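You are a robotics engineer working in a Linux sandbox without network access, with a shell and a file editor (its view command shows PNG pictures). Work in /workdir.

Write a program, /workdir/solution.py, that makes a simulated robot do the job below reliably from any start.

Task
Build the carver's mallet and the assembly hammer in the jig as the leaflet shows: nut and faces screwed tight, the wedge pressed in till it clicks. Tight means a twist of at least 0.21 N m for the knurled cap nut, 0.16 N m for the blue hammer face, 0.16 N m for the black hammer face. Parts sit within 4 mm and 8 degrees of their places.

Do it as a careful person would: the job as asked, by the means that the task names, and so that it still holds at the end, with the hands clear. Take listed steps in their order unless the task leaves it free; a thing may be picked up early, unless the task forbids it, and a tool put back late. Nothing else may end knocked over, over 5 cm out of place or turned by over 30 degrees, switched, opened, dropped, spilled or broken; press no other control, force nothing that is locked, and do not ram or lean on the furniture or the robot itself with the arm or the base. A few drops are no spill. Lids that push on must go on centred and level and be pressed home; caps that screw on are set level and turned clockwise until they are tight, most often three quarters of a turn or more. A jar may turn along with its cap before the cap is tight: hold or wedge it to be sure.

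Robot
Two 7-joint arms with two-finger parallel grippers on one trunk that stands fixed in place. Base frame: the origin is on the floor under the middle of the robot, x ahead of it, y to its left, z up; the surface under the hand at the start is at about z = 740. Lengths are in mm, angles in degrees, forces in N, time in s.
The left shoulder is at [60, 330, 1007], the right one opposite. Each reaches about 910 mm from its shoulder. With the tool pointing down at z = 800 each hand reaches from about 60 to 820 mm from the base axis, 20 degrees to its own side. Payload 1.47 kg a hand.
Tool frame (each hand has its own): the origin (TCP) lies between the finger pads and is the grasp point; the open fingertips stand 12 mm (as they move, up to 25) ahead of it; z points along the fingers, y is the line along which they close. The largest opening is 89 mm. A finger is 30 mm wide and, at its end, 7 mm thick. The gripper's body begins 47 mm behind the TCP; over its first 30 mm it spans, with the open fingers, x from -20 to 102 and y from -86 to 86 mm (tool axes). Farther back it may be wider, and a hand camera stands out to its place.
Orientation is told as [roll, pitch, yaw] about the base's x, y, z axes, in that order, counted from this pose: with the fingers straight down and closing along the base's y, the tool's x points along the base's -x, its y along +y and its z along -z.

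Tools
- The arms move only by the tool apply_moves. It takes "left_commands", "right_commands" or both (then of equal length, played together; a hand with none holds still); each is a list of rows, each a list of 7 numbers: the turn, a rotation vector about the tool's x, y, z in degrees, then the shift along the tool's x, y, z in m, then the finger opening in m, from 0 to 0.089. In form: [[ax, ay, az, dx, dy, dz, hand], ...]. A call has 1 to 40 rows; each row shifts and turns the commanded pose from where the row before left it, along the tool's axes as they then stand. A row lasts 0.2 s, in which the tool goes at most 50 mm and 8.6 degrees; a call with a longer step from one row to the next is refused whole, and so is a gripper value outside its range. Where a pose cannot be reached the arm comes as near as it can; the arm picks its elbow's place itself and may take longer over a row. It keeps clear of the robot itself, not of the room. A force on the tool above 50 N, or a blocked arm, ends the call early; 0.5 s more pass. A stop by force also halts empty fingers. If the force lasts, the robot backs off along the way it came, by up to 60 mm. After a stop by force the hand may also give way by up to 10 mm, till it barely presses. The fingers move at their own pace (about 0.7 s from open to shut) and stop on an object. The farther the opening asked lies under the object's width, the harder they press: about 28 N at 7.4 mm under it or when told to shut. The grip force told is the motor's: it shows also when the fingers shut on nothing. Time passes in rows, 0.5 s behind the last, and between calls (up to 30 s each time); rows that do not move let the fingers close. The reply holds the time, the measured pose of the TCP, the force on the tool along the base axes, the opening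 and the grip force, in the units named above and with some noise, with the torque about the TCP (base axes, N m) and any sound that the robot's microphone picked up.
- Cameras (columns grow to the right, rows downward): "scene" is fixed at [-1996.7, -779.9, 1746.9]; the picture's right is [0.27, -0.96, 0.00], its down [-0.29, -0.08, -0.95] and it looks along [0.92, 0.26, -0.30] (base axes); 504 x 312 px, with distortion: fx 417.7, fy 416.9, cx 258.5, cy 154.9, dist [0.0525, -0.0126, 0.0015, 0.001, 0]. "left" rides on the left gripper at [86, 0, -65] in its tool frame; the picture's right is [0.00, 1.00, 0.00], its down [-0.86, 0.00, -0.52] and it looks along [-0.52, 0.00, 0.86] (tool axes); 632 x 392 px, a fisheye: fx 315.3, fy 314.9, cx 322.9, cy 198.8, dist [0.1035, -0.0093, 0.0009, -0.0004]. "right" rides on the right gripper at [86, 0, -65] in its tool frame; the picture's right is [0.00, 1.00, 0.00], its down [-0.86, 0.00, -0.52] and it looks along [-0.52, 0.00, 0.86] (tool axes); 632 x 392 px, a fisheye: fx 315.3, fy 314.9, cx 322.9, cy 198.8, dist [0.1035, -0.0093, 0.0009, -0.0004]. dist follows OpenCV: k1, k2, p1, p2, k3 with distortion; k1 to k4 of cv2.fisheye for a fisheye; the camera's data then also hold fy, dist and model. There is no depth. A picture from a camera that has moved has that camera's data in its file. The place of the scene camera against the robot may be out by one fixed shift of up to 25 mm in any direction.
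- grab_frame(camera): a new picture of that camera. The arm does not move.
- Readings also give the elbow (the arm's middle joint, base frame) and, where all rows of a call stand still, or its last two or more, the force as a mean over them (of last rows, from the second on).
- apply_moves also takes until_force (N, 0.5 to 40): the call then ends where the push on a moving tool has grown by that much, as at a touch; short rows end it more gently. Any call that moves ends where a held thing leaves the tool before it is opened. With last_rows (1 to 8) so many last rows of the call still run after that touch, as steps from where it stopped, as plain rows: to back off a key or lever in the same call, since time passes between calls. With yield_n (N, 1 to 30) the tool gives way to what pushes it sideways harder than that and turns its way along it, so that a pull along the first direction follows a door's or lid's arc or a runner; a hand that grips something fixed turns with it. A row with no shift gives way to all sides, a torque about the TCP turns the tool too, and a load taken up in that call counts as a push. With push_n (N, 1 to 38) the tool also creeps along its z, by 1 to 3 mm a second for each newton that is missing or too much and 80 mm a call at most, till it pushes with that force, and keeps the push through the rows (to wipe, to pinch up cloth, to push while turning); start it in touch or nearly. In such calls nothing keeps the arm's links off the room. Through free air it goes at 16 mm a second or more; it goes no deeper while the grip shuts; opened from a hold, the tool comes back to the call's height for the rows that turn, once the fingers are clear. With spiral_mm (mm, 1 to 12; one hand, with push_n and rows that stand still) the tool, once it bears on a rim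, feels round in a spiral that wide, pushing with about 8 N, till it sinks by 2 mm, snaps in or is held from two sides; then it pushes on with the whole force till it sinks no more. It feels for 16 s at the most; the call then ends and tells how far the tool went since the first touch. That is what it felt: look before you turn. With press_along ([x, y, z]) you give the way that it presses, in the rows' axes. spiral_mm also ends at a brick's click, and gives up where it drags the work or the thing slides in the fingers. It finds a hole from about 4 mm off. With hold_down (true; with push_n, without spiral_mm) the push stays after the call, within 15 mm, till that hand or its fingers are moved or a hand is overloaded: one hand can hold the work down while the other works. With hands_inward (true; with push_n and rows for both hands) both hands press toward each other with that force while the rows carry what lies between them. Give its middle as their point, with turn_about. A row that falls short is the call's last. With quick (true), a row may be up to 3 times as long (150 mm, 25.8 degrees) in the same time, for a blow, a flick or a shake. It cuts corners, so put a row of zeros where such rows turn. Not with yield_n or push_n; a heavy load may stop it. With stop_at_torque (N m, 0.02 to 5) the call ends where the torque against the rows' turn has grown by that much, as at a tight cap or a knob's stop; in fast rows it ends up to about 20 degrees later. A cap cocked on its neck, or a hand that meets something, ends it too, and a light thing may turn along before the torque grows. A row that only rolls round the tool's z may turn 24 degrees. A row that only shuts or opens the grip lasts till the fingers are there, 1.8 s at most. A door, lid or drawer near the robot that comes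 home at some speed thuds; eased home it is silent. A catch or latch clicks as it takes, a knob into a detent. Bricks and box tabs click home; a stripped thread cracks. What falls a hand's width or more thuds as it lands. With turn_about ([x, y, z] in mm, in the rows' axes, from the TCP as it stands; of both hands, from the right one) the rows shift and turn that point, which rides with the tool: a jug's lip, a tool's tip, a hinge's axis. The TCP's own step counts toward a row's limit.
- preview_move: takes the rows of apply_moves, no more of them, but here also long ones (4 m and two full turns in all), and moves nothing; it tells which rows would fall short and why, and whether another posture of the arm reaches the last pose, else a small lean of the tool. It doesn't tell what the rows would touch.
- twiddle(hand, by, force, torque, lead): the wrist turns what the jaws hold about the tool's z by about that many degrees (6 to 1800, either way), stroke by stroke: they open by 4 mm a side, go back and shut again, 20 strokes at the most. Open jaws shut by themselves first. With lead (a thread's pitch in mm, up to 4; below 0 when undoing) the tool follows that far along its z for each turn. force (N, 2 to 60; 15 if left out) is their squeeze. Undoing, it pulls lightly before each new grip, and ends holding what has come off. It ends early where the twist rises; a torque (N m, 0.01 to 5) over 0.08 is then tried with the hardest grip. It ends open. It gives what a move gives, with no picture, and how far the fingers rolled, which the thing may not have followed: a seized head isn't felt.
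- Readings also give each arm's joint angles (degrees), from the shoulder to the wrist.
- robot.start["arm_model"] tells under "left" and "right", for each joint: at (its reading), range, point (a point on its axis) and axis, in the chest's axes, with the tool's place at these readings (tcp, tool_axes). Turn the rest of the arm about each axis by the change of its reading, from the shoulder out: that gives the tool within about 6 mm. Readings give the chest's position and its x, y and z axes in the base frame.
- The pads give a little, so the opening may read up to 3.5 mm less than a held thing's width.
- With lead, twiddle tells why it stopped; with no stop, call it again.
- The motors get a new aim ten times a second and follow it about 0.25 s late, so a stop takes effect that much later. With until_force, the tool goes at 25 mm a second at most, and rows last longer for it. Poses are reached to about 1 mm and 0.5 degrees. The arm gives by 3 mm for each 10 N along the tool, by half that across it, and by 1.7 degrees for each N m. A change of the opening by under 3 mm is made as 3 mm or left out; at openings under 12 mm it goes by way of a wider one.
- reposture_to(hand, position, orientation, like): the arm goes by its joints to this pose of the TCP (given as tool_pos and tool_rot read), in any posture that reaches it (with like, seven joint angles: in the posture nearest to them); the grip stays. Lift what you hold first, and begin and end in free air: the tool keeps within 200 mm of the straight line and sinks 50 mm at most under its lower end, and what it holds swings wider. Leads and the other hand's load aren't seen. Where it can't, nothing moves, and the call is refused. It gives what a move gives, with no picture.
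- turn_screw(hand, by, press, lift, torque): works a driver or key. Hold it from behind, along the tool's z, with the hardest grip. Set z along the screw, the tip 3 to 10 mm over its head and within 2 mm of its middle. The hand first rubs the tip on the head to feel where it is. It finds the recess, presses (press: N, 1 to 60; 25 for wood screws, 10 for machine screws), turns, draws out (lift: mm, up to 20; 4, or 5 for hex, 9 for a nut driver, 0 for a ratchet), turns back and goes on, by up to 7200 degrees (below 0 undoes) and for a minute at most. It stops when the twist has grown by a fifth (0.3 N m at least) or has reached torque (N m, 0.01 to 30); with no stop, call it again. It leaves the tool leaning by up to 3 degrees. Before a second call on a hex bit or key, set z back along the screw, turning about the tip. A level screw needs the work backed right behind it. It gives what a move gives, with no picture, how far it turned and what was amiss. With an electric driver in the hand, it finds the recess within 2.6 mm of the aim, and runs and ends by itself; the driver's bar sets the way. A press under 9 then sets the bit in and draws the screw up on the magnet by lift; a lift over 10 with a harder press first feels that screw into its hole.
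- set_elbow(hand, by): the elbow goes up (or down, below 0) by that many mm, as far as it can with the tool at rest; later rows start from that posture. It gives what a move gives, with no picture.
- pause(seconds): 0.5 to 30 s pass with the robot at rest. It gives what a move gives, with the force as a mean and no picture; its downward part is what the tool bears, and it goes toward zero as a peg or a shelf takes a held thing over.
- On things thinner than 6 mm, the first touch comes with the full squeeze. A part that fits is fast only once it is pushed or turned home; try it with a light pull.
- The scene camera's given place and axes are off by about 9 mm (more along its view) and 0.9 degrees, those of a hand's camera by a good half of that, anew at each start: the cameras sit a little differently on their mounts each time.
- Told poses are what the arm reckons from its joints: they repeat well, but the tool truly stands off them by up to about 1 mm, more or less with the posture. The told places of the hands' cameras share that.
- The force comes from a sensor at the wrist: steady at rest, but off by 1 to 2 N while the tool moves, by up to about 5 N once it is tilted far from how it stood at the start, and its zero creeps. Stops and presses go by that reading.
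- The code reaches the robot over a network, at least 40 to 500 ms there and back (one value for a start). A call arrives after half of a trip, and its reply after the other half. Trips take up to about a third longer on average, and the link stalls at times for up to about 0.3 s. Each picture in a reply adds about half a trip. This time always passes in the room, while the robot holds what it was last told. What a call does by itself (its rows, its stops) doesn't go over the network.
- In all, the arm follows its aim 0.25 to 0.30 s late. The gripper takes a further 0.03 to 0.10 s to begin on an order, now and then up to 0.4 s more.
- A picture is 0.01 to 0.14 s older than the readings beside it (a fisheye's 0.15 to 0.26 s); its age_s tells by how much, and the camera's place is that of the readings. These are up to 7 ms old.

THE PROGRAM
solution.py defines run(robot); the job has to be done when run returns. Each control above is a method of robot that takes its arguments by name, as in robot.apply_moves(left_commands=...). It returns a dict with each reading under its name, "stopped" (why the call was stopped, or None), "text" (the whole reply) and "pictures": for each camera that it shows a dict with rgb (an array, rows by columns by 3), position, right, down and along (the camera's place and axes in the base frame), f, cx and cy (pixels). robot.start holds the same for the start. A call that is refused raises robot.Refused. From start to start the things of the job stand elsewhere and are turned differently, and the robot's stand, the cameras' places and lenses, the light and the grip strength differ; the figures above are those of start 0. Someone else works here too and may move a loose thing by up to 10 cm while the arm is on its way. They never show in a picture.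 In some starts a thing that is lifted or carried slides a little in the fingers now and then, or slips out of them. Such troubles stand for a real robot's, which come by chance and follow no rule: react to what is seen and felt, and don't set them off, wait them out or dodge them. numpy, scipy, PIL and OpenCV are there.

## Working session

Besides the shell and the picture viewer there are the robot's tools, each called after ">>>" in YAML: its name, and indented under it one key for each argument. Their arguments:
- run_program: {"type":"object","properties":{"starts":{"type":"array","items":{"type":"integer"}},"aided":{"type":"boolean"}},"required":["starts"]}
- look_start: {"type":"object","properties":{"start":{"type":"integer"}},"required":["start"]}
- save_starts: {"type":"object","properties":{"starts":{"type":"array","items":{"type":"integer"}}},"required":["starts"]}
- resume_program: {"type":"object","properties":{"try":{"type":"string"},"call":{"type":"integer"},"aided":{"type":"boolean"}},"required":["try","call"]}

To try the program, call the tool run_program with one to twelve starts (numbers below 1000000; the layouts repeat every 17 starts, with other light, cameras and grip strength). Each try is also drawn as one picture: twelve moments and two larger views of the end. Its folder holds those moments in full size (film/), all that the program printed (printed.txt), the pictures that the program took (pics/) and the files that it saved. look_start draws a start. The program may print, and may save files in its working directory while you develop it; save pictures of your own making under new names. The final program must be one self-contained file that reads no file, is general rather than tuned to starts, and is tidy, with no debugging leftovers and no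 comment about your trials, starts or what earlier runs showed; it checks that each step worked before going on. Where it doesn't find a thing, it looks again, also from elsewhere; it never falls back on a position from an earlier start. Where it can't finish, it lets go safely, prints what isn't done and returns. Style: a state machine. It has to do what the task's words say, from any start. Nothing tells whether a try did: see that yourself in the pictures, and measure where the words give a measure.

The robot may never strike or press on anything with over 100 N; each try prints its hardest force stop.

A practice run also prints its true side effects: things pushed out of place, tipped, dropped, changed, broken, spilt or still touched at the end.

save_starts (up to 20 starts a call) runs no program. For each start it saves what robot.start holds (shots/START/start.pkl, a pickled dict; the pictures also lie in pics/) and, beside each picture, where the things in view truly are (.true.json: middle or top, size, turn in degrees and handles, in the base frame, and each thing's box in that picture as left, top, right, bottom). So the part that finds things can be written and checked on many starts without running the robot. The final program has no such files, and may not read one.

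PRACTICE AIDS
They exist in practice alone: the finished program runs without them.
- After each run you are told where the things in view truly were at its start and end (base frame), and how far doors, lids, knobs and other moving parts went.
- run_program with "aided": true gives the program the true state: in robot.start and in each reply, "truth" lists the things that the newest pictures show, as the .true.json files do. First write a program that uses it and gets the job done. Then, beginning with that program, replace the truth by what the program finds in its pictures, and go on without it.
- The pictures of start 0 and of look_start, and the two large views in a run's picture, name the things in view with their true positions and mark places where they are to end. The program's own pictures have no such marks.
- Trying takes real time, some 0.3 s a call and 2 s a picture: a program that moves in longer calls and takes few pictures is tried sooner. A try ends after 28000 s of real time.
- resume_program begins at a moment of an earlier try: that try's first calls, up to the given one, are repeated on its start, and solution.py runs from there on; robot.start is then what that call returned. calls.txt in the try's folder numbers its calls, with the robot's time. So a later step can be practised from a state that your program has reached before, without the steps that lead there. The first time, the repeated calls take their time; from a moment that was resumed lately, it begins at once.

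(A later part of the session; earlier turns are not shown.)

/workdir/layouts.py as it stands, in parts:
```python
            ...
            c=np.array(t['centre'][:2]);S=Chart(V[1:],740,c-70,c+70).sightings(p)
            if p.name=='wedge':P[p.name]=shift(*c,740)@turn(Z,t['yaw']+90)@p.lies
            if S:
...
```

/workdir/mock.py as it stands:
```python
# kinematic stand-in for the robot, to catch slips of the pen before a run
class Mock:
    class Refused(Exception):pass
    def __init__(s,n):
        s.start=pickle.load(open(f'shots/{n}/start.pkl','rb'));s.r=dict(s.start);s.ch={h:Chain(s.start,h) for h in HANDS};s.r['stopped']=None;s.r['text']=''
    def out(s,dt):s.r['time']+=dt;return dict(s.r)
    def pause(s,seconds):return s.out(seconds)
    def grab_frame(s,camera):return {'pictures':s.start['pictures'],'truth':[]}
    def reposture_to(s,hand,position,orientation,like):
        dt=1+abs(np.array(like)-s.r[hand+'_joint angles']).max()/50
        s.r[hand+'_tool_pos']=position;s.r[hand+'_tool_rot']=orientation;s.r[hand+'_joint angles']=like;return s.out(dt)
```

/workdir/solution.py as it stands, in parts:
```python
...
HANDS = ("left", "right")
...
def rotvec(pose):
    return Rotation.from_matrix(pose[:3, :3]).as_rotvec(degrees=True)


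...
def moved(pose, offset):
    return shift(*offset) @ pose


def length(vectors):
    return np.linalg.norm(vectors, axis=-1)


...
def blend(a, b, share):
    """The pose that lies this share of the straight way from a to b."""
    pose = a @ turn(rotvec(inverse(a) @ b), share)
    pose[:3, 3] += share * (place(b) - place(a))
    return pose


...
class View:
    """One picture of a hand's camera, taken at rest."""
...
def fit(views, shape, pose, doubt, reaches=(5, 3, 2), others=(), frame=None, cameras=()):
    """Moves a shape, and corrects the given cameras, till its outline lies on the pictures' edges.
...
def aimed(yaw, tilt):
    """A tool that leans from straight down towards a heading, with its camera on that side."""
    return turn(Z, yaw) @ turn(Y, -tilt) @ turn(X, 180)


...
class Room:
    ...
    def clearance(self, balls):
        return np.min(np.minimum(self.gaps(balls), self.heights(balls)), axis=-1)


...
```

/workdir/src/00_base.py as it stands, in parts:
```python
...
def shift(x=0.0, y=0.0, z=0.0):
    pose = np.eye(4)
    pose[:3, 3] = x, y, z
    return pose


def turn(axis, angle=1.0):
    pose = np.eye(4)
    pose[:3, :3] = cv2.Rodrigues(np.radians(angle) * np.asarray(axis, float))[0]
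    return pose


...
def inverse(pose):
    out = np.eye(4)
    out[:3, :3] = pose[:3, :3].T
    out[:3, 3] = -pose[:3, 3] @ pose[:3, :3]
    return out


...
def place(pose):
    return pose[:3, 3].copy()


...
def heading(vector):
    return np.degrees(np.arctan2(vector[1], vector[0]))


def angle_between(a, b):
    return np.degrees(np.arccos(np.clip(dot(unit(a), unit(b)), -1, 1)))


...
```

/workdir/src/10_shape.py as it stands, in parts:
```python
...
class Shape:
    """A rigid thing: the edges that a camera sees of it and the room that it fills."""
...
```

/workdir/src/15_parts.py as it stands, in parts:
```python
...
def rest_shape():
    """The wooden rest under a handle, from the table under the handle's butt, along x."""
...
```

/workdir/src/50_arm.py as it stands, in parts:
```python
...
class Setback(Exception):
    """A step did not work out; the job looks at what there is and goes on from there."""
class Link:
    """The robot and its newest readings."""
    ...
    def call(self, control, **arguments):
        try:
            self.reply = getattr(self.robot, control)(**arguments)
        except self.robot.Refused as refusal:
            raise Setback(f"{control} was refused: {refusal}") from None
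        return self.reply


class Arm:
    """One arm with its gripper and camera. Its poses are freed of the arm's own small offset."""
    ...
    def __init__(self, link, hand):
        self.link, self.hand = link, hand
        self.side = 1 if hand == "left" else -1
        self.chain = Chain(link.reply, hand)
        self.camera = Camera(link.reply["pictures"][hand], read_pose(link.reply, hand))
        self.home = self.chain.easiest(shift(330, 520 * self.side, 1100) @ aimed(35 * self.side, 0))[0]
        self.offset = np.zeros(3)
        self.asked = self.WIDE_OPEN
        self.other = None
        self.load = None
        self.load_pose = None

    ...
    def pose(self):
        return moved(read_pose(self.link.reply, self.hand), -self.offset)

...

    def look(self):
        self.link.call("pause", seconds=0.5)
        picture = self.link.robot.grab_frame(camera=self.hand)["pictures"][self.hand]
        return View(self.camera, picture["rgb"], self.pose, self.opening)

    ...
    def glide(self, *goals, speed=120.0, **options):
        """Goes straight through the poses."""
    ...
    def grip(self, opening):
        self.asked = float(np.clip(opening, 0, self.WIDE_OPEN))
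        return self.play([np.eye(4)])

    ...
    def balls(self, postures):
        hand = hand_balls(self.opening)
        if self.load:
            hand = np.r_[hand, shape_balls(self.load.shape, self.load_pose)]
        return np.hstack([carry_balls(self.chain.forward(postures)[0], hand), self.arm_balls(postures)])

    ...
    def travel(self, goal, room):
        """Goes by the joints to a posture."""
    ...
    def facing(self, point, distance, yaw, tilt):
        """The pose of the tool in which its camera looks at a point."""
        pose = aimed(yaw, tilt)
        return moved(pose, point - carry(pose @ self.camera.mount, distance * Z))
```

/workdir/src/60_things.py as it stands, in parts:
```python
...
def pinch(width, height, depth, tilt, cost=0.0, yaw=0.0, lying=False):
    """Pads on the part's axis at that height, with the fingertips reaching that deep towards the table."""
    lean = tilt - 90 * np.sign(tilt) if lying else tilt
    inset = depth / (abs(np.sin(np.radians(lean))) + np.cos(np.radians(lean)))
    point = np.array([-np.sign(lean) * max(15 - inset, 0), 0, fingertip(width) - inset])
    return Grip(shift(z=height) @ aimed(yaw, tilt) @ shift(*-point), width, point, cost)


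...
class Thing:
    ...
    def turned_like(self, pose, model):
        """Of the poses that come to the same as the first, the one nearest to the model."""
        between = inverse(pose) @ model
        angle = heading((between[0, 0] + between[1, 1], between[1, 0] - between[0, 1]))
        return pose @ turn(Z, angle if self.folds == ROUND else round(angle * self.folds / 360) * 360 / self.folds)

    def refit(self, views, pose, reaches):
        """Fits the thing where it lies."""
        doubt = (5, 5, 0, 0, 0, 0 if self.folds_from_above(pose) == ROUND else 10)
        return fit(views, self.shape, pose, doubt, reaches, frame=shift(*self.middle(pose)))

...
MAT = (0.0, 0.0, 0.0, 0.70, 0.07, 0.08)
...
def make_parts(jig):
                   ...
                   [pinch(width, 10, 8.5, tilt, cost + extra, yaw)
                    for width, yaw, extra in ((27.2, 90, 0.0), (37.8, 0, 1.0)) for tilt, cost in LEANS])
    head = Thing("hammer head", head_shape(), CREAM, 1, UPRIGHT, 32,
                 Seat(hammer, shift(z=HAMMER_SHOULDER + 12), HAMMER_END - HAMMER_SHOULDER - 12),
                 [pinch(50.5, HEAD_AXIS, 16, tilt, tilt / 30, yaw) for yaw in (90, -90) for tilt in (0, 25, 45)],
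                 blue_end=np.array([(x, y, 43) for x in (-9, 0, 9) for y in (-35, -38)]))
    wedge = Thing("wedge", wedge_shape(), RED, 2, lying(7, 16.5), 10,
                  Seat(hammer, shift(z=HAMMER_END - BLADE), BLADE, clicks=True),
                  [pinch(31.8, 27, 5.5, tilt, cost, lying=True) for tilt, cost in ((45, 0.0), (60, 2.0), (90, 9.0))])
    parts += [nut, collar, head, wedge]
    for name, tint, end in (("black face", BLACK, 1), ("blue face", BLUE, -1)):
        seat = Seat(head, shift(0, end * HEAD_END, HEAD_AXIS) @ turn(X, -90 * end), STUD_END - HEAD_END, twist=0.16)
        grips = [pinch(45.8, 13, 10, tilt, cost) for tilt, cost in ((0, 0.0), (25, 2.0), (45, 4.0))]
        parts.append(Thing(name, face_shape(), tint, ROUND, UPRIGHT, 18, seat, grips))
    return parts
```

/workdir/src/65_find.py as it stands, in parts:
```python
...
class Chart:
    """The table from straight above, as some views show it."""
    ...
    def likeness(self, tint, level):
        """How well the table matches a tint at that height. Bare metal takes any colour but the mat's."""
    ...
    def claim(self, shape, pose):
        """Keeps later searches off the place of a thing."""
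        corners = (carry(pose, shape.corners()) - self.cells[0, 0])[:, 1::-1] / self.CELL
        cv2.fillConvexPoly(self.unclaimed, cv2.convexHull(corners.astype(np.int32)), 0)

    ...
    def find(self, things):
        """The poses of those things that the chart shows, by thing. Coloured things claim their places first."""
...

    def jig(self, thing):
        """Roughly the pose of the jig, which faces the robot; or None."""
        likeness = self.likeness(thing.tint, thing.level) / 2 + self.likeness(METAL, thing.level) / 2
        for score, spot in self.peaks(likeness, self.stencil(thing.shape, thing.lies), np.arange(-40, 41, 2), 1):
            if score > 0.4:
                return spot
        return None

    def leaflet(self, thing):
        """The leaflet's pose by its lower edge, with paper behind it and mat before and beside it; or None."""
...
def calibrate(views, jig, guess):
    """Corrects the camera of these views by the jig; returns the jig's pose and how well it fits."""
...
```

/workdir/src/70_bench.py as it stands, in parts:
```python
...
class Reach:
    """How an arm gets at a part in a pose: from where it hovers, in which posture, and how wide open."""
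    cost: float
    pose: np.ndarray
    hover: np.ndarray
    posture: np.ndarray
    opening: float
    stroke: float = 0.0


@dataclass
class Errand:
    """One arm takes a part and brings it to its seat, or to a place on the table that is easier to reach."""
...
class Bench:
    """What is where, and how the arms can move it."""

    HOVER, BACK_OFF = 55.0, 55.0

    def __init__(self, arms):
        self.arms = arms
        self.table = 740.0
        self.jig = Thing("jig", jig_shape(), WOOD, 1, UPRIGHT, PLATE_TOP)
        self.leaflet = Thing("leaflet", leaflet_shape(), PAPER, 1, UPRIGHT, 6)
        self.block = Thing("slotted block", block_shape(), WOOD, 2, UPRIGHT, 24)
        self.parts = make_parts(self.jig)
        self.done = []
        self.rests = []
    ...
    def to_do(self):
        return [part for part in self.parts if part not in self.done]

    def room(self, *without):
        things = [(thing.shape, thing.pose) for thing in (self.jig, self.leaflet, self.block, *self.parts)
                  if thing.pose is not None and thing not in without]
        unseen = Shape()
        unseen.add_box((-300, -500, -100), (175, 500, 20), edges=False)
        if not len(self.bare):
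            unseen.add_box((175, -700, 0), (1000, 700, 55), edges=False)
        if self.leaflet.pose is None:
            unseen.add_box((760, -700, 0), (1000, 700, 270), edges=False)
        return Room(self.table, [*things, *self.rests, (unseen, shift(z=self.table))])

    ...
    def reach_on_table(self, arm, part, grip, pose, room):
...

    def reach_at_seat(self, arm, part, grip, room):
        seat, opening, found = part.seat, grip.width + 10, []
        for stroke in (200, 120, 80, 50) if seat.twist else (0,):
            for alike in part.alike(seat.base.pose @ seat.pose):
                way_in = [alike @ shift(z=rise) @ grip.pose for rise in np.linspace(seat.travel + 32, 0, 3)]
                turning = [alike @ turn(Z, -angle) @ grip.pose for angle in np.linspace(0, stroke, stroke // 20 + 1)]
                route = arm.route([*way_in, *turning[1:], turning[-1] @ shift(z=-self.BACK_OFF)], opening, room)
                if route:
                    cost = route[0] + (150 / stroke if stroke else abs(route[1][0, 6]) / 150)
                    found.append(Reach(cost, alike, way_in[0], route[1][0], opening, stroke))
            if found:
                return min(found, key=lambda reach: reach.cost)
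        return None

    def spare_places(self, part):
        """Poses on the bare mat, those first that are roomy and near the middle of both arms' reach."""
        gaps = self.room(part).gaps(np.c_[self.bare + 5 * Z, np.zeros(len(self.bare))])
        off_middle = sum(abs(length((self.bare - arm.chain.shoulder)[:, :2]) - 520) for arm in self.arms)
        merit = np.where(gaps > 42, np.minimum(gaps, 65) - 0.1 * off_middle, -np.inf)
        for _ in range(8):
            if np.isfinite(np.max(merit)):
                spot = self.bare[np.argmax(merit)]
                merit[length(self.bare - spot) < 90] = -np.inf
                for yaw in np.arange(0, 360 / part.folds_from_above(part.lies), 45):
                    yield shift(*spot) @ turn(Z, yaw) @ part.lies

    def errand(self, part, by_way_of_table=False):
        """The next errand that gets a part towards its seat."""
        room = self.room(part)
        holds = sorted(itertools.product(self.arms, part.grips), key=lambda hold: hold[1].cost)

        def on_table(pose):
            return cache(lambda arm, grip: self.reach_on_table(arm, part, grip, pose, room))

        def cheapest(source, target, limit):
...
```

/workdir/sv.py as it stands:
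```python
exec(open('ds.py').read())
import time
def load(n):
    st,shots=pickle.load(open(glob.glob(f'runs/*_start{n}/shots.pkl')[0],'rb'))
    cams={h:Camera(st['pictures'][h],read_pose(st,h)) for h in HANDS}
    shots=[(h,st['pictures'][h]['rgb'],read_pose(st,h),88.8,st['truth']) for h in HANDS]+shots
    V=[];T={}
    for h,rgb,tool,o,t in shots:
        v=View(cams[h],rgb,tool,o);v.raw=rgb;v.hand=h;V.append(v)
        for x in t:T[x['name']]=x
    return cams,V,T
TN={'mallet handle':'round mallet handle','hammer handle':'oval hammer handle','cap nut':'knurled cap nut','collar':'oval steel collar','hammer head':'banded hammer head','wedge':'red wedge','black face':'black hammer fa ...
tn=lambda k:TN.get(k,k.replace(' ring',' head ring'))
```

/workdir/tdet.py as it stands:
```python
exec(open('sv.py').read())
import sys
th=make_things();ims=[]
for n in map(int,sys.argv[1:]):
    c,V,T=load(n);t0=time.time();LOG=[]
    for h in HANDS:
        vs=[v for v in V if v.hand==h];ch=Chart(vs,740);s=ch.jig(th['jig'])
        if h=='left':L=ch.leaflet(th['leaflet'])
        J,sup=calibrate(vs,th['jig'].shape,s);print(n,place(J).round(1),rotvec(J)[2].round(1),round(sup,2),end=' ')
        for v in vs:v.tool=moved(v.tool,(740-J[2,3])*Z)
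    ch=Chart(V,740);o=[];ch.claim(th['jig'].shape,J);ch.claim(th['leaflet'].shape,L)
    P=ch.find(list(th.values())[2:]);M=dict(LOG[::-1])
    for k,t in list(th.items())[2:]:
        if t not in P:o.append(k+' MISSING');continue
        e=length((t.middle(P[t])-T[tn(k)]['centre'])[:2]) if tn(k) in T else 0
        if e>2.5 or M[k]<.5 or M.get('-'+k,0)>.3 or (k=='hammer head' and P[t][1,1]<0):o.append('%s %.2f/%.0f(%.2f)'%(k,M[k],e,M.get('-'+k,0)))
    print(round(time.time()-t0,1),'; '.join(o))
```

```bash
cd /workdir && sed -i "s/turn(Z,t\['yaw'\]+90)@p.lies/turn(Z,t['yaw']+270)@p.lies/" layouts.py && python3 layouts.py >/dev/null && cat > tplan.py <<'EOF'
exec(open('sv.py').read());exec(open('mock.py').read())
import sys
LAY=pickle.load(open('layouts.pkl','rb'))
def setup(n):
    link=Link(Mock(n));arms=[Arm(link,h) for h in HANDS];arms[0].other,arms[1].other=arms[::-1]
    b=Bench(arms)
    for t in (b.jig,b.leaflet,b.block,*b.parts):t.pose=LAY[n][t.name]
    b.rests=[(rest_shape(),shift(*place(p.pose)[:2],740)@turn(Z,heading(p.pose[:3,2]))) for p in b.parts[:2]]
    J=place(b.jig.pose);b.bare=np.array([(x,y,740) for x in np.arange(J[0]-200,900,20) for y in np.arange(J[1]-560,J[1]+560,20)])
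    return link,arms,b
if __name__=='__main__':
  for n in map(int,sys.argv[1:]):
    link,arms,b=setup(n);o=[];t0=time.time()
    for p in b.parts:
        for k in range(3):
            t1=time.time()
            try:e=b.errand(p)
            except Setback as s:o.append('**'+p.name+' FAIL**');break
            o.append('%s:%s%d/%.0f%s%s%s'%(p.name.split()[-1 if 'ring' not in p.name else 0][:4],e.arm.hand[0],angle_between(e.grip.pose[:3,2],-Z)+.5,e.fetch.cost+e.bring.cost,'s%d'%e.bring.stroke if e.bring.stroke else '','' if e.to_seat else ' RELAY','(%.0fs)'%(time.time()-t1) if time.time()-t1>3 else ''))
            p.pose=e.bring.pose
            if e.to_seat:break
        p.pose=p.seat.base.pose@p.seat.pose;b.done.append(p)
    print(n,'%.0fs'%(time.time()-t0),' '.join(o))
EOF
export OMP_NUM_THREADS=1; (python3 tplan.py $(seq 0 8) > o0 2>&1 & python3 tplan.py $(seq 9 16) > o1 2>&1; wait); cat o0 o1
```

```text
0 5s hand:l55/1 hand:r55/4 cone:l45/1 brow:r45/0 **cream ring FAIL** red:r45/1 yell:l45/2 blac:r45/0 oran:l45/1 disc:r45/1 nut:l25/3s120 coll:l45/1 head:r0/1 **wedge FAIL** face:r25/4s80 face:r25/4s200
1 4s hand:r55/1 hand:r45/2 cone:r45/1 brow:r45/1 crea:l45/1 red:l45/1 yell:l45/1 blac:r45/1 oran:r45/1 disc:l45/1 nut:r0/2s200 coll:l45/1 head:r0/1 **wedge FAIL** face:r0/4s80 face:r0/2s200
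2 3s hand:l65/2 hand:r55/4 cone:r45/1 brow:l45/1 crea:l45/1 red:r45/1 yell:l45/2 blac:r45/1 oran:l45/1 disc:l45/1 nut:r45/5s120 coll:l45/1 head:r0/1 **wedge FAIL** face:r25/3s120 face:r45/6s120
3 4s hand:l55/1 hand:r65/2 cone:l45/2 brow:l45/1 crea:l45/1 red:l45/1 yell:r45/1 blac:l45/1 oran:r45/1 disc:r45/1 nut:l25/3s120 coll:l45/1 head:r0/1 **wedge FAIL** face:r45/3s80 face:r25/2s200
4 4s hand:l55/2 hand:r55/3 cone:r45/1 brow:r45/1 crea:l45/1 red:l45/1 yell:r45/1 blac:r45/1 oran:r45/1 disc:r45/2 nut:l0/2s200 coll:l45/1 head:r0/1 **wedge FAIL** face:r45/3s120 face:r0/3s200
5 5s hand:l55/1 hand:r65/6 cone:r45/1 brow:l45/1 crea:l45/1 red:r45/1 yell:r45/1 blac:r45/1 oran:r45/1 disc:l45/1 nut:r25/3s120 coll:r55/3 head:r0/1 **wedge FAIL** face:r25/3s80 face:r0/2s200
6 4s hand:l55/2 hand:r55/3 cone:r45/1 brow:l45/2 crea:r45/1 red:r45/1 yell:l45/4 blac:l45/1 oran:l45/1 disc:r45/1 nut:l0/2s200 coll:l45/2 head:r0/1 **wedge FAIL** face:r45/4s80 face:r0/2s200
7 4s hand:r55/1 hand:r55/2 cone:r45/1 brow:r45/1 crea:r45/2 red:r45/1 yell:r45/1 blac:r45/1 oran:r45/1 disc:r45/2 nut:l0/2s200 coll:l45/1 head:r0/1 **wedge FAIL** face:r25/3s120 face:r0/2s200
8 4s hand:l55/2 hand:r55/3 cone:l45/1 brow:l45/0 crea:l45/1 red:r45/1 yell:r45/1 blac:l45/1 oran:l45/0 disc:l45/1 nut:r25/3s120 coll:l45/2 head:r0/1 **wedge FAIL** face:r25/3s120 face:r0/2s200
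9 4s hand:l55/1 hand:l75/2 cone:l45/2 brow:r45/1 crea:l45/1 red:r45/1 yell:l45/1 blac:r45/1 oran:r45/1 disc:r45/1 nut:l0/2s200 coll:r45/2 head:r25/1 **wedge FAIL** face:r25/3s120 face:r0/2s200
10 4s hand:l55/1 hand:r55/3 cone:r45/1 brow:l45/2 crea:r45/1 red:r45/1 yell:l45/1 blac:l45/1 oran:r45/1 disc:r45/1 nut:l0/2s200 coll:r45/2 head:r0/1 **wedge FAIL** face:r45/3s120 face:r0/2s200
11 4s hand:r55/1 hand:r45/2 cone:r45/1 brow:r45/1 crea:r45/1 red:r45/1 yell:l45/2 blac:l45/1 oran:r45/1 disc:l45/2 nut:l0/2s200 coll:r45/2 head:r25/1 **wedge FAIL** face:r25/3s120 face:r0/2s200
12 4s hand:l55/1 hand:r55/4 cone:l45/1 brow:l45/1 crea:l45/1 red:l45/1 yell:l45/1 blac:l45/1 oran:l45/0 disc:l45/1 nut:r25/3s120 coll:r45/2 head:r0/1 **wedge FAIL** face:r25/3s120 face:r0/2s200
13 4s hand:l55/2 hand:r55/3 cone:r45/1 brow:l45/1 crea:r45/1 red:r45/1 yell:l45/2 blac:l45/1 oran:l45/2 disc:r45/1 nut:l0/2s200 coll:r45/2 head:r0/1 **wedge FAIL** face:r45/3s80 face:r0/2s200
14 4s hand:l55/1 hand:r55/4 cone:l45/1 brow:l45/1 crea:r45/1 red:r45/1 yell:l45/1 blac:l45/1 oran:r45/1 disc:r45/1 nut:l0/2s200 coll:r45/2 head:r0/1 **wedge FAIL** face:r25/3s80 face:r0/2s200
15 4s hand:l55/2 hand:r55/3 cone:l45/1 brow:l45/1 crea:l45/1 red:r45/1 **yellow ring FAIL** blac:r45/1 oran:r45/1 disc:r45/1 nut:l0/2s200 coll:l45/2 head:r0/1 **wedge FAIL** face:r45/3s120 face:r0/2s200
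16 4s hand:l55/1 hand:l75/2 cone:r45/1 brow:l45/2 crea:r45/1 red:r45/2 yell:r45/1 blac:r45/1 oran:r45/1 disc:r45/2 nut:l0/2s200 coll:r45/2 head:r0/1 **wedge FAIL** face:r25/5s80 face:r0/2s200
```

```bash
cd /workdir && python3 - <<'EOF'
s=open('src/70_bench.py').read()
s=s.replace('''    stroke: float = 0.0
''','''    stroke: float = 0.0
    short: float = 0.0
''').replace('''in which posture, and how wide open."""''','''in which posture, and how wide open.

    stroke: how far the hand can turn the part at one go. short: how far before its seat the hand has to let go.
    """''')
a=s.index('    def room(');b=s.index('        unseen = Shape()')
s=s[:a]+'''    def seat_pose(self, part):
        base = part.seat.base
        return (self.seat_pose(base) if base in self.to_do else base.pose) @ part.seat.pose

    def room(self, without=None, at_its_turn=False):
        """The room without one part: as it is now, or as it will be when that part's turn has come."""
        built = self.to_do[:self.to_do.index(without)] if at_its_turn else ()
        things = [(thing.shape, self.seat_pose(thing) if thing in built else thing.pose)
                  for thing in (self.jig, self.leaflet, self.block, *self.parts) if thing is not without]
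        things = [(shape, pose) for shape, pose in things if pose is not None]
'''+s[b:]
a=s.index('    def reach_at_seat(');b=s.index('    def spare_places(')
s=s[:a]+'''    def reach_at_seat(self, arm, part, grip, room):
        seat, opening, found = part.seat, grip.width + 10, []
        if seat.twist:
            choices = [(stroke, 0, 150 / stroke) for stroke in (200, 120, 80, 50)]
        else:
            choices = [(0, short, short / 10) for short in (0, 11, 25, 45, 62) if short <= seat.travel - 8]
        for stroke, short, cost in choices:
            for alike in part.alike(self.seat_pose(part)):
                way_in = [alike @ shift(z=rise) @ grip.pose for rise in np.linspace(seat.travel + 32, short, 4)]
                way_in += [alike @ turn(Z, -angle) @ grip.pose for angle in np.arange(stroke, 0, -20)[::-1]]
                route = arm.route([*way_in, way_in[-1] @ shift(z=-self.BACK_OFF)], opening, room)
                if route:
                    posture = route[1][0]
                    total = route[0] + cost + abs(route[1][:, 6].mean()) / 150
                    found.append(Reach(total, alike, way_in[0], posture, opening, stroke, short))
            if found:
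                return min(found, key=lambda reach: reach.cost)
        return None

    def stays_in_reach(self, part):
        room = self.room(part, at_its_turn=True)
        return any(self.reach_on_table(arm, part, grip, part.pose, room) for grip in part.grips for arm in self.arms)

'''+s[b:]
a=s.index('    def errand(')
s=s[:a]+'''    def errand(self, part):
        """The next errand that gets a part towards its seat."""
        now, later = self.room(part), self.room(part, at_its_turn=True)
        side = np.sign(place(inverse(self.jig.pose) @ self.seat_pose(part) @ shift(z=100))[1])
        holds = sorted(((grip.cost + 1.5 * (arm.side != side), arm, grip) for arm in self.arms for grip in part.grips),
                       key=lambda hold: hold[0])

        def on_table(pose, room):
            return cache(lambda arm, grip: self.reach_on_table(arm, part, grip, pose, room))

        def cheapest(source, target, limit):
            best = None
            for cost, arm, grip in holds:
                fetch = cost < limit - 1 and source(arm, grip)
                bring = fetch and cost + fetch.cost < limit and target(arm, grip)
                if bring and cost + fetch.cost + bring.cost < limit:
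                    best, limit = Errand(part, arm, grip, fetch, bring, target is seat), cost + fetch.cost + bring.cost
            return best

        here, seat = on_table(part.pose, now), cache(lambda arm, grip: self.reach_at_seat(arm, part, grip, later))
        for limit in (self.FAIR_COST, np.inf):
            errand = part is self.to_do[0] and cheapest(here, seat, limit)
            for pose in () if errand else self.spare_places(part):
                errand = errand or (cheapest(on_table(pose, later), seat, limit)
                                    and cheapest(here, on_table(pose, now), np.inf))
            if errand:
                return errand
        raise Setback(f"no hand can bring the {part.name} to its place")


'''
s=s.replace("    HOVER, BACK_OFF = 55.0, 55.0\n","    HOVER, BACK_OFF = 55.0, 55.0\n    FAIR_COST = 13.0\n")
open('src/70_bench.py','w').write(s)
s=open('src/60_things.py').read()
s=s.replace("[pinch(31.8, 27, 5.5, tilt, cost, lying=True) for tilt, cost in ((45, 0.0), (60, 2.0), (90, 9.0))])","""[pinch(31.8, height, 5.5, tilt, cost, lying=True)
                   for height, tilt, cost in ((31, -45, 0.0), (29, -35, 1.0), (34.5, -60, 1.5), (34.5, 90, 3.0))])""")
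open('src/60_things.py','w').write(s)
s=open('tplan.py').read()
s=s.replace("    for p in b.parts:\n        for k","""    for p in b.parts[2:]:
        if not b.stays_in_reach(p):
            try:e=b.errand(p);p.pose=e.bring.pose;o.append('STAGE %s %s%d %s'%(p.name,e.arm.hand,angle_between(e.grip.pose[:3,2],-Z)+.5,place(p.pose)))
            except Setback:o.append('**STAGE FAIL '+p.name)
    for p in b.parts:
        for k""").replace("'s%d'%e.bring.stroke if e.bring.stroke else ''","'s%d'%e.bring.stroke if e.bring.stroke else '-%d'%e.bring.short if e.bring.short else ''")
open('tplan.py','w').write(s)
EOF
export OMP_NUM_THREADS=1; (python3 tplan.py $(seq 0 8) > o0 2>&1 & python3 tplan.py $(seq 9 16) > o1 2>&1; wait); cat o0 o1 | sed -E 's/ [a-z]+:l45\/[012]//g'
```

```text
0 4s STAGE cream ring left25 [420.  50. 740.] hand:l55/1 hand:r55/4 nut:l25/3s120 coll:r45/2 head:r0/1 wedg:r45/3-11 face:r25/4s80 face:r25/4s200
1 4s hand:l55/1 hand:r45/2 nut:r0/2s200 coll:r45/3 head:r0/1 wedg:r35/4-11 face:r25/3s120 face:r0/2s200
2 3s hand:l65/1 hand:r55/5 nut:r45/5s120 coll:r45/2 head:r0/1 wedg:r45/3-11 face:r25/3s120 face:r45/6s120
3 4s hand:l55/1 hand:r65/2 nut:l25/3s120 coll:r45/2 head:r0/1 wedg:r45/4-11 face:r45/3s80 face:r25/3s200
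4 3s hand:l55/2 hand:r55/4 nut:l0/2s200 coll:r45/2 head:r0/1 wedg:r90/5-11 face:r45/3s120 face:r0/3s200
5 5s hand:l55/1 hand:r65/7 nut:l25/4s120 coll:r55/3 head:r0/1 wedg:r45/4-11 face:r25/3s80 face:r0/2s200
6 3s hand:l55/2 hand:r55/3 yell:l45/4 nut:l0/2s200 coll:r45/2 head:r0/1 wedg:l45/4-11 face:r45/4s80 face:r0/2s200
7 4s hand:l55/1 hand:r55/2 cone:l45/3 red:r45/1 disc:l45/3 nut:l0/2s200 head:r0/1 wedg:r35/5-11 face:r25/4s120 face:r0/2s200
8 4s hand:l55/2 hand:r65/4-11 yell:r45/1 nut:l25/4s120 coll:r45/3 head:r0/1 wedg:r90/8-11 face:r25/3s120 face:r0/2s200
9 3s hand:l55/1 hand:r45/2 brow:l45/3 disc:l45/3 nut:l0/2s200 coll:r45/2 head:r25/1 wedg:r45/6-11 face:r25/3s120 face:r0/2s200
10 3s hand:l55/1 hand:r55/3 nut:l0/2s200 coll:r45/2 head:r0/1 wedg:r90/4-11 face:r45/4s120 face:r0/2s200
11 3s hand:l55/1 hand:r45/2 nut:l0/2s200 coll:r45/2 head:r0/2 wedg:r45/7-11 face:r25/3s120 face:r0/2s200
12 7s **STAGE FAIL wedge hand:l55/1 hand:r55/5 nut:l25/4s120 coll:r45/2 head:r0/1 **wedge FAIL** face:r25/3s120 face:r0/2s200
13 3s hand:l55/2 hand:r55/3 crea:r45/1 nut:l0/2s200 coll:r45/2 head:r0/1 wedg:r45/3-11 face:r45/4s80 face:r0/2s200
14 3s hand:l55/1 hand:r55/5 oran:r45/1 nut:l0/2s200 coll:r45/2 head:r0/1 wedg:r45/4-11 face:r25/3s80 face:r0/2s200
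15 3s STAGE yellow ring left25 [ 370. -140.  740.] hand:l55/2 hand:r55/4 nut:l0/2s200 coll:r45/2 head:r0/1 wedg:r45/4-11 face:r45/3s120 face:r0/2s200
16 4s hand:l55/1 hand:r55/5 yell:r45/1 nut:l0/2s200 coll:r45/2 head:r0/1 wedg:r90/4-11 face:r25/5s80 face:r0/2s200
```

```bash
cd /workdir && python3 - <<'EOF'
s=open('src/60_things.py').read()
s=s.replace("((31, -45, 0.0), (29, -35, 1.0), (34.5, -60, 1.5), (34.5, 90, 3.0))","((31, -45, 0.0), (29, -35, 1.0), (34.5, -60, 1.5), (34.5, 90, 3.0), (26, 120, 9.0))")
open('src/60_things.py','w').write(s)
s=open('src/50_arm.py').read()
s=s.replace('''    def look(self):
        self.link.call("pause", seconds=0.5)
''','''    def look(self, opening=None):
        """A view once the arm has settled, with the fingers opened so far."""
        if opening is None:
            self.link.call("pause", seconds=0.5)
        else:
            self.grip(opening)
''')
open('src/50_arm.py','w').write(s)
s=open('src/65_find.py').read()
s=s.replace('''    def jig(self, thing):''','''    def mat(self):
        """Points of the table well inside the mat's edge."""
        green = (self.likeness(MAT, 0) > 0.6).astype(np.uint8)
        outlines, _ = cv2.findContours(green, cv2.RETR_EXTERNAL, cv2.CHAIN_APPROX_SIMPLE)
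        edge = cv2.convexHull(max(outlines, key=cv2.contourArea))
        inner = cv2.erode(cv2.fillConvexPoly(0 * green, edge, 1), np.ones((61, 61)), borderValue=0)
        return self.cells[::10, ::10][inner[::10, ::10] > 0]

    def jig(self, thing):''')
open('src/65_find.py','w').write(s)
EOF
cat > src/80_job.py <<'EOF'
# --------------------------------------------------------------------- job

class Job:
    """The state machine: each state is a method that returns the next one."""

    SURVEY_POSES = ((440, 420, 10), (600, 420, 38), (600, 130, 38), (440, 130, 10))
    JIG_VIEWS = (((0, 55), (40, 55), (-40, 55), (0, 40)), ((100, 0), (70, 15)), ((-100, 0), (-70, 15)))

    def __init__(self, robot):
        link = Link(robot)
        self.arms = left, right = [Arm(link, hand) for hand in HANDS]
        left.other, right.other = right, left
        self.first_views = {arm: View(arm.camera, robot.start["pictures"][arm.hand]["rgb"], arm.pose, arm.opening)
                            for arm in self.arms}
        self.bench = Bench(self.arms)
        self.errand = None

    def run(self):
        state = self.survey
        while state:
            state = state()

    def park(self, arm):
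        arm.travel(arm.home, self.bench.room())

    def look_from(self, arm, poses):
        """A list with the view from the first of these poses that the arm can take; empty if there is none."""
        room = self.bench.room()
        for pose in poses:
            route = arm.route([pose], arm.opening, room)
            if route and room.clearance(arm.balls(route[1]))[0] > 15:
                self.park(arm.other)
                arm.travel(route[1][0], room)
                return [arm.look()]
        return []

    def scan(self, arm):
        poses = [shift(x, y * arm.side, self.bench.table + 300) @ aimed(0, tilt) for x, y, tilt in self.SURVEY_POSES]
        return [view for pose in poses for view in self.look_from(arm, [pose, moved(pose, 50 * Z)])]

    # ---- states

    def survey(self):
        """Finds the jig, sets each camera right by it, and finds all the rest."""
        bench, views, jigs = self.bench, {}, {}
        for arm in self.arms:
            views[arm] = self.scan(arm)
            chart = Chart(views[arm], bench.table)
            if bench.leaflet.pose is None:
                bench.leaflet.pose = chart.leaflet(bench.leaflet)
            bench.jig.pose = chart.jig(bench.jig)
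            if bench.jig.pose is None:
                raise Setback("the jig is not in sight")
            middle = place(bench.jig.pose)
            ahead = heading(middle - arm.chain.shoulder)
            for choices in self.JIG_VIEWS:
                views[arm] += self.look_from(arm, [arm.facing(middle, 250, ahead + yaw, tilt) for yaw, tilt in choices])
            views[arm].append(self.first_views[arm])
            jigs[arm], support = calibrate(views[arm], bench.jig.shape, bench.jig.pose)
            note("calibrated", arm.hand, place(jigs[arm]), rotvec(jigs[arm]), support, arm.camera.correction)
            if support < 0.7:
                raise Setback(f"the {arm.hand} camera does not make out the jig")
        bench.jig.pose = blend(*jigs.values(), 0.5)
        bench.table = bench.jig.pose[2, 3]
        for arm in self.arms:
            arm.offset = place(jigs[arm]) - place(bench.jig.pose)
            for view in views[arm]:
                view.tool = moved(view.tool, -arm.offset)
        chart = Chart(sum(views.values(), []), bench.table)
        for thing in (bench.jig, bench.leaflet):
            chart.claim(thing.shape, thing.pose)
        for thing, pose in chart.find([bench.block, *bench.parts]).items():
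            thing.pose = pose
        bench.bare = chart.mat()
        bench.rests = [(rest_shape(), shift(*place(part.pose)[:2], bench.table) @ turn(Z, heading(part.pose[:3, 2])))
                       for part in bench.parts[:2]]
        return self.choose

    def choose(self):
        bench = self.bench
        if not bench.to_do:
            return self.finish
        walled_in = [] if bench.done else [part for part in bench.to_do if not bench.stays_in_reach(part)]
        self.errand = bench.errand((walled_in or bench.to_do)[0])
        return self.approach

    def approach(self):
        arm, part, fetch = self.errand.arm, self.errand.part, self.errand.fetch
        self.park(arm.other)
        arm.travel(fetch.posture, self.bench.room())
        view = arm.look(fetch.opening)
        pose, support = part.refit([view], part.pose, (8, 5, 3, 2))
        note("seen", place(pose) - place(part.pose), support)
        part.pose = pose
        return self.take

    def take(self):
        arm, part, grip, fetch = self.errand.arm, self.errand.part, self.errand.grip, self.errand.fetch
        pose = part.turned_like(part.pose, fetch.pose)
        tool = pose @ grip.pose
        if arm.glide(moved(tool, 45 * Z), tool, speed=25, until_force=6)["stopped"]:
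            if length(place(arm.pose) - place(tool)) > 3:
                raise Setback(f"the fingers met something on the way to the {part.name}")
            arm.glide(moved(arm.pose, 1.5 * Z))
        arm.grip(grip.width - 10)
        self.check_hold()
        arm.load, arm.load_pose = part, inverse(arm.pose) @ pose
        note("load", place(arm.load_pose @ grip.pose), rotvec(arm.load_pose @ grip.pose))
        arm.load_pose = moved(inverse(grip.pose), place(arm.load_pose @ grip.pose) * (1, 0, 1))
        arm.glide(moved(arm.pose, self.bench.HOVER * Z))
        return self.bring

    def check_hold(self):
        if not -5 < self.errand.arm.opening - self.errand.grip.width < 3:
            raise Setback(f"the {self.errand.part.name} is not in the fingers")

    def bring(self):
        arm, part, grip, bring = self.errand.arm, self.errand.part, self.errand.grip, self.errand.bring
        arm.travel(bring.posture, self.bench.room(part))
        view = arm.look()
        self.check_hold()
        pose, support = fit([view], part.shape, arm.pose @ arm.load_pose, (2, 0.3, 2, 0.5, 2, 0.5), (8, 5, 3, 2),
                            frame=arm.pose @ shift(*grip.point))
        d = inverse(arm.pose @ arm.load_pose) @ pose
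        note("in hand", place(d), rotvec(d), support)
        return self.insert if self.errand.to_seat else self.put_down

    def put_down(self):
        arm, part = self.errand.arm, self.errand.part
        tool = self.errand.bring.pose @ inverse(arm.load_pose)
        arm.glide(moved(tool, 40 * Z), moved(tool, -1.5 * Z), speed=25, until_force=3)
        part.pose = self.errand.bring.pose
        arm.grip(self.errand.bring.opening)
        arm.load = None
        arm.glide(moved(arm.pose, self.bench.HOVER * Z))
        return self.choose

    def insert(self):
        arm, part, bring = self.errand.arm, self.errand.part, self.errand.bring
        seat = part.turned_like(self.bench.seat_pose(part), arm.pose @ arm.load_pose)
        above, home = (seat @ shift(z=rise) @ inverse(arm.load_pose) for rise in (part.seat.travel + 8, bring.short or -6))
        arm.glide(above, home, speed=25, until_force=5)
        left = place(inverse(seat) @ arm.pose @ arm.load_pose)
        note("left to go", left)
        if part.seat.twist:
            return self.screw
        if left[2] > bring.short + 4:
            raise Setback(f"the {part.name} does not go in")
        return self.let_go

    def let_go(self):
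        arm, part = self.errand.arm, self.errand.part
        arm.grip(self.errand.bring.opening)
        arm.load = None
        part.pose = self.bench.seat_pose(part)
        self.bench.done.append(part)
        arm.glide(arm.pose @ shift(z=-self.bench.BACK_OFF))
        arm.look()
        return self.choose

    def screw(self):
        return None

    def finish(self):
        for arm in self.arms:
            self.park(arm)


def run(robot):
    Job(robot).run()
EOF
cat > dev.py <<'EOF'


# ---- development harness
import pickle, base64, time, traceback, zlib
np.set_printoptions(precision=2, suppress=True, linewidth=200)
LOGF = None; CALLS = [0]; VIEWS = []; STATES = {}; JOB = []
def note(*a):
    if LOGF: print('   #', *[round(float(x), 3) if isinstance(x, (float, np.floating)) else x for x in a], file=LOGF, flush=True)
def all_things(b): return (b.jig, b.leaflet, b.block, *b.parts)
def snap(job):
    b = job.bench
    return dict(poses={t.name: t.pose for t in all_things(b)}, done=[p.name for p in b.done], rests=[p for s, p in b.rests], bare=b.bare.astype(np.float16), table=b.table,
                arms=[(a.camera.correction, a.offset, a.asked, a.load and a.load.name, a.load_pose) for a in job.arms])
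def restore(job, s):
    b = job.bench; by = {t.name: t for t in all_things(b)}
    for k, p in s['poses'].items(): by[k].pose = p
    b.done = [by[k] for k in s['done']]; b.rests = [(rest_shape(), p) for p in s['rests']]; b.bare = s['bare'].astype(float); b.table = s['table']
    if len(b.bare): b.bare[:, 2] = b.table
    for a, (c, o, k, l, lp) in zip(job.arms, s['arms']): a.camera.correction, a.offset, a.asked, a.load, a.load_pose = c, o, k, by.get(l), lp
class Spy:
    def __init__(s, robot): s.robot = robot; s.start = robot.start; s.Refused = robot.Refused; s.last = robot.start
    def __getattr__(s, name):
        def f(**k):
            CALLS[0] += 1
            try: r = getattr(s.robot, name)(**k)
            except s.Refused as e: print(CALLS[0], name, 'REFUSED', e, file=LOGF, flush=True); raise
            h = k.get('hand') or k.get('camera') or next((x for x in HANDS if x + '_commands' in k), None) or s.__dict__.get('h', 'left'); s.h = h
            if name == 'grab_frame':
                a = JOB[0].arms[HANDS.index(h)]
                VIEWS.append(dict(call=CALLS[0], hand=h, rgb=r['pictures'][h]['rgb'], tool=a.pose, opening=a.opening, truth=r.get('truth'), state=snap(JOB[0]), tag=s.__dict__.get('tag')))
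                print(CALLS[0], 'pic', h, 'view', len(VIEWS) - 1, file=LOGF, flush=True); return r
            known = tuple(x + ':' for x in r)
            extra = [l for l in r['text'].split('\n') if not l.startswith(('time', 'left_', 'right_', 'chest'))]
            rows = k.get(h + '_commands')
            print(CALLS[0], r['time'], name[:5], h[0], len(rows) if rows else '', {a: b for a, b in k.items() if 'comm' not in a and a not in ('hand', 'position', 'orientation', 'like', 'seconds', 'turn_about', 'press_along')} or '',
                  r[h + '_tool_pos'], 'F', r[h + '_contact_force'], 'M', r[h + '_moment'], 'o', r[h + '_opening'], r[h + '_grasp_force'], ' '.join(extra)[:400], file=LOGF, flush=True)
            return r
        return f
def run(robot):
    global LOGF
    LOGF = open('log.txt', 'w'); spy = Spy(robot)
    if RESUME:
        start, state = pickle.loads(zlib.decompress(base64.b64decode(RESUME)))
        for p in start['pictures'].values(): p['rgb'] = np.zeros((392, 632, 3), np.uint8)
        spy.start = start
    first = {**spy.start, 'pictures': {h: {k: v for k, v in spy.start['pictures'][h].items() if k != 'rgb'} for h in HANDS}}
    job = Job(spy); JOB[:] = [job]
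    def traced(name, f):
        def g():
            e = job.errand; spy.tag = (name, e and e.part.name)
            print('==', name, '' if name in ('choose', 'survey') or not e else '%s %s tilt %.0f' % (e.part.name, e.arm.hand, angle_between(e.grip.pose[:3, 2], -Z)), 'after call', CALLS[0], 'cpu %.0f' % time.process_time(), file=LOGF, flush=True)
            if name == 'choose':
                STATES[CALLS[0]] = snap(job)
                if STOP and STOP in [p.name for p in job.bench.done]: return None
            try: return f()
            except Setback as s: note('SETBACK', s); raise
        return g
    src = list(vars(Job))
    for name in src[src.index('survey'):]:
        if callable(getattr(job, name)) and not name.startswith('_') and getattr(Job, name).__code__.co_argcount == 1 and name not in ('check_hold',): setattr(job, name, traced(name, getattr(job, name)))
    if RESUME:
        restore(job, state); job.arms[0].link.reply = robot.start; job.survey = job.choose; CALLS[0] = CALL0
    try: job.run()
    except Exception: traceback.print_exc(file=LOGF); print('EXC', traceback.format_exc()[-200:])
    finally: LOGF.flush(); pickle.dump((first, STATES, VIEWS), open('dump.pkl', 'wb'))
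EOF
cat > mk.py <<'EOF'
# mk.py [--stop part] [--resume rundir call] [--with extra.py]  -> dev build of solution.py
import sys,glob,pickle,base64,zlib
a=sys.argv[1:];stop=a[a.index('--stop')+1] if '--stop' in a else None;res=None;c0=0
if '--resume' in a:
    i=a.index('--resume');first,states,_=pickle.load(open(f'runs/{a[i+1]}/dump.pkl','rb'));c0=int(a[i+2])
    first.pop('truth',None);res=base64.b64encode(zlib.compress(pickle.dumps((first,states[c0])))).decode()
s=''.join(open(f).read() for f in sorted(glob.glob('src/*.py')))+open('dev.py').read()+f'STOP={stop!r}\nCALL0={c0}\nRESUME={res!r}\n'
if '--with' in a:s+=open(a[a.index('--with')+1]).read()
compile(s,'solution.py','exec');open('solution.py','w').write(s)
EOF
python3 mk.py
```

```text
(no output)
```

>>> run_program:
  starts: [4,3]
  aided: true

```text
start 4: the program ran to its end; ended at 116 s after 72 calls; force stops 0; side effects: hammer grip is still touched; picture: runs/008_start4/film.png
truly, at the start (base frame, mm): round mallet handle middle [522.0, 180.0, 770.0], turned -91.0 degrees; brass cone middle [463.0, 363.0, 747.0], turned -113.0 degrees; brown head ring middle [362.0, 159.0, 746.0], turned 15.0 degrees; cream head ring middle [559.0, 506.0, 749.0], turned -112.0 degrees; red head ring middle [688.0, 197.0, 745.0], turned 68.0 degrees; yellow head ring middle [574.0, 289.0, 749.0], turned 59.0 degrees; black head ring middle [736.0, -8.0, 745.0], turned -11.0 degrees; orange head ring middle [347.0, 281.0, 748.0], turned -4.0 degrees; brass disc middle [372.0, 11.0, 744.0], turned -16.0 degrees; oval hammer handle middle [552.0, -185.0, 767.0], turned -81.0 degrees; oval steel collar middle [388.0, -87.0, 746.0], turned -135.0 degrees; banded hammer head middle [521.0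, -367.0, 762.0], turned 12.0 degrees; knurled cap nut middle [421.0, 75.0, 750.0], turned 94.0 degrees; red wedge middle [717.0, -116.0, 747.0], turned 115.0 degrees; blue hammer face middle [425.0, -398.0, 752.0], turned -132.0 degrees; black hammer face middle [743.0, -281.0, 752.0], turned -128.0 degrees
truly, at the end (base frame, mm): round mallet handle middle [620.0, 70.0, 869.0], turned 156.0 degrees; brass cone middle [463.0, 363.0, 747.0], turned -113.0 degrees; brown head ring middle [362.0, 159.0, 746.0], turned 15.0 degrees; cream head ring middle [559.0, 506.0, 749.0], turned -112.0 degrees; red head ring middle [688.0, 197.0, 745.0], turned 68.0 degrees; black head ring middle [736.0, -8.0, 745.0], turned -11.0 degrees; orange head ring middle [347.0, 281.0, 748.0], turned -4.0 degrees; brass disc middle [372.0, 11.0, 744.0], turned -16.0 degrees; oval hammer handle middle [552.0, -185.0, 823.0], turned -81.0 degrees; oval steel collar middle [388.0, -87.0, 746.0], turned -135.0 degrees; banded hammer head middle [521.0, -367.0, 762.0], turned 12.0 degrees; knurled cap nut middle [421.0, 75.0, 750.0], turned 94.0 degrees; red wedge middle [717.0, -116.0, 747.0], turned 115.0 degrees; blue hammer face middle [425.0, -398.0, 752.0], turned -132.0 degrees; black hammer face middle [743.0, -281.0, 752.0], turned -128.0 degrees; hammer rest middle [544.0, -186.0, 753.0], turned -81.0 degrees
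EXC e.tolist())
  File "solution.py", line 722, in call
    raise Setback(f"{control} was refused: {refusal}") from None
<run_path>.Setback: reposture_to was refused: it found no way there; nothing moved

start 3: the program ran to its end; ended at 93 s after 55 calls; force stops 0; side effects: mallet grip is still touched; picture: runs/008_start3/film.png
truly, at the start (base frame, mm): round mallet handle middle [528.0, 186.0, 770.0], turned -85.0 degrees; brass cone middle [463.0, 471.0, 747.0], turned -102.0 degrees; brown head ring middle [636.0, 318.0, 746.0], turned -3.0 degrees; cream head ring middle [740.0, 354.0, 749.0], turned 68.0 degrees; red head ring middle [687.0, 490.0, 745.0], turned -147.0 degrees; yellow head ring middle [552.0, 376.0, 749.0], turned -16.0 degrees; black head ring middle [711.0, 186.0, 745.0], turned -80.0 degrees; orange head ring middle [477.0, 289.0, 748.0], turned -73.0 degrees; brass disc middle [402.0, 86.0, 744.0], turned -17.0 degrees; oval hammer handle middle [625.0, -182.0, 767.0], turned -103.0 degrees; oval steel collar middle [471.0, 72.0, 746.0], turned -121.0 degrees; banded hammer head middle [565.0, -338.0, 762.0], turned 21.0 degrees; knurled cap nut middle [438.0, -72.0, 750.0], turned -59.0 degrees; red wedge middle [462.0, -206.0, 747.0], turned -14.0 degrees; blue hammer face middle [815.0, -129.0, 752.0], turned 21.0 degrees; black hammer face middle [793.0, -213.0, 752.0], turned -121.0 degrees
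truly, at the end (base frame, mm): round mallet handle middle [528.0, 187.0, 905.0], turned -85.0 degrees; brass cone middle [463.0, 471.0, 747.0], turned -102.0 degrees; brown head ring middle [636.0, 318.0, 746.0], turned -3.0 degrees; cream head ring middle [740.0, 354.0, 749.0], turned 68.0 degrees; red head ring middle [687.0, 490.0, 745.0], turned -147.0 degrees; yellow head ring middle [552.0, 376.0, 749.0], turned -16.0 degrees; black head ring middle [711.0, 186.0, 745.0], turned -80.0 degrees; orange head ring middle [477.0, 289.0, 748.0], turned -73.0 degrees; brass disc middle [402.0, 86.0, 744.0], turned -17.0 degrees; oval hammer handle middle [625.0, -182.0, 767.0], turned -103.0 degrees; oval steel collar middle [471.0, 72.0, 746.0], turned -121.0 degrees; banded hammer head middle [565.0, -338.0, 762.0], turned 21.0 degrees; knurled cap nut middle [438.0, -72.0, 750.0], turned -59.0 degrees; red wedge middle [462.0, -206.0, 747.0], turned -14.0 degrees; blue hammer face middle [815.0, -129.0, 752.0], turned 21.0 degrees; black hammer face middle [793.0, -213.0, 752.0], turned -121.0 degrees
EXC e.tolist())
  File "solution.py", line 722, in call
    raise Setback(f"{control} was refused: {refusal}") from None
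<run_path>.Setback: reposture_to was refused: it found no way there; nothing moved
```

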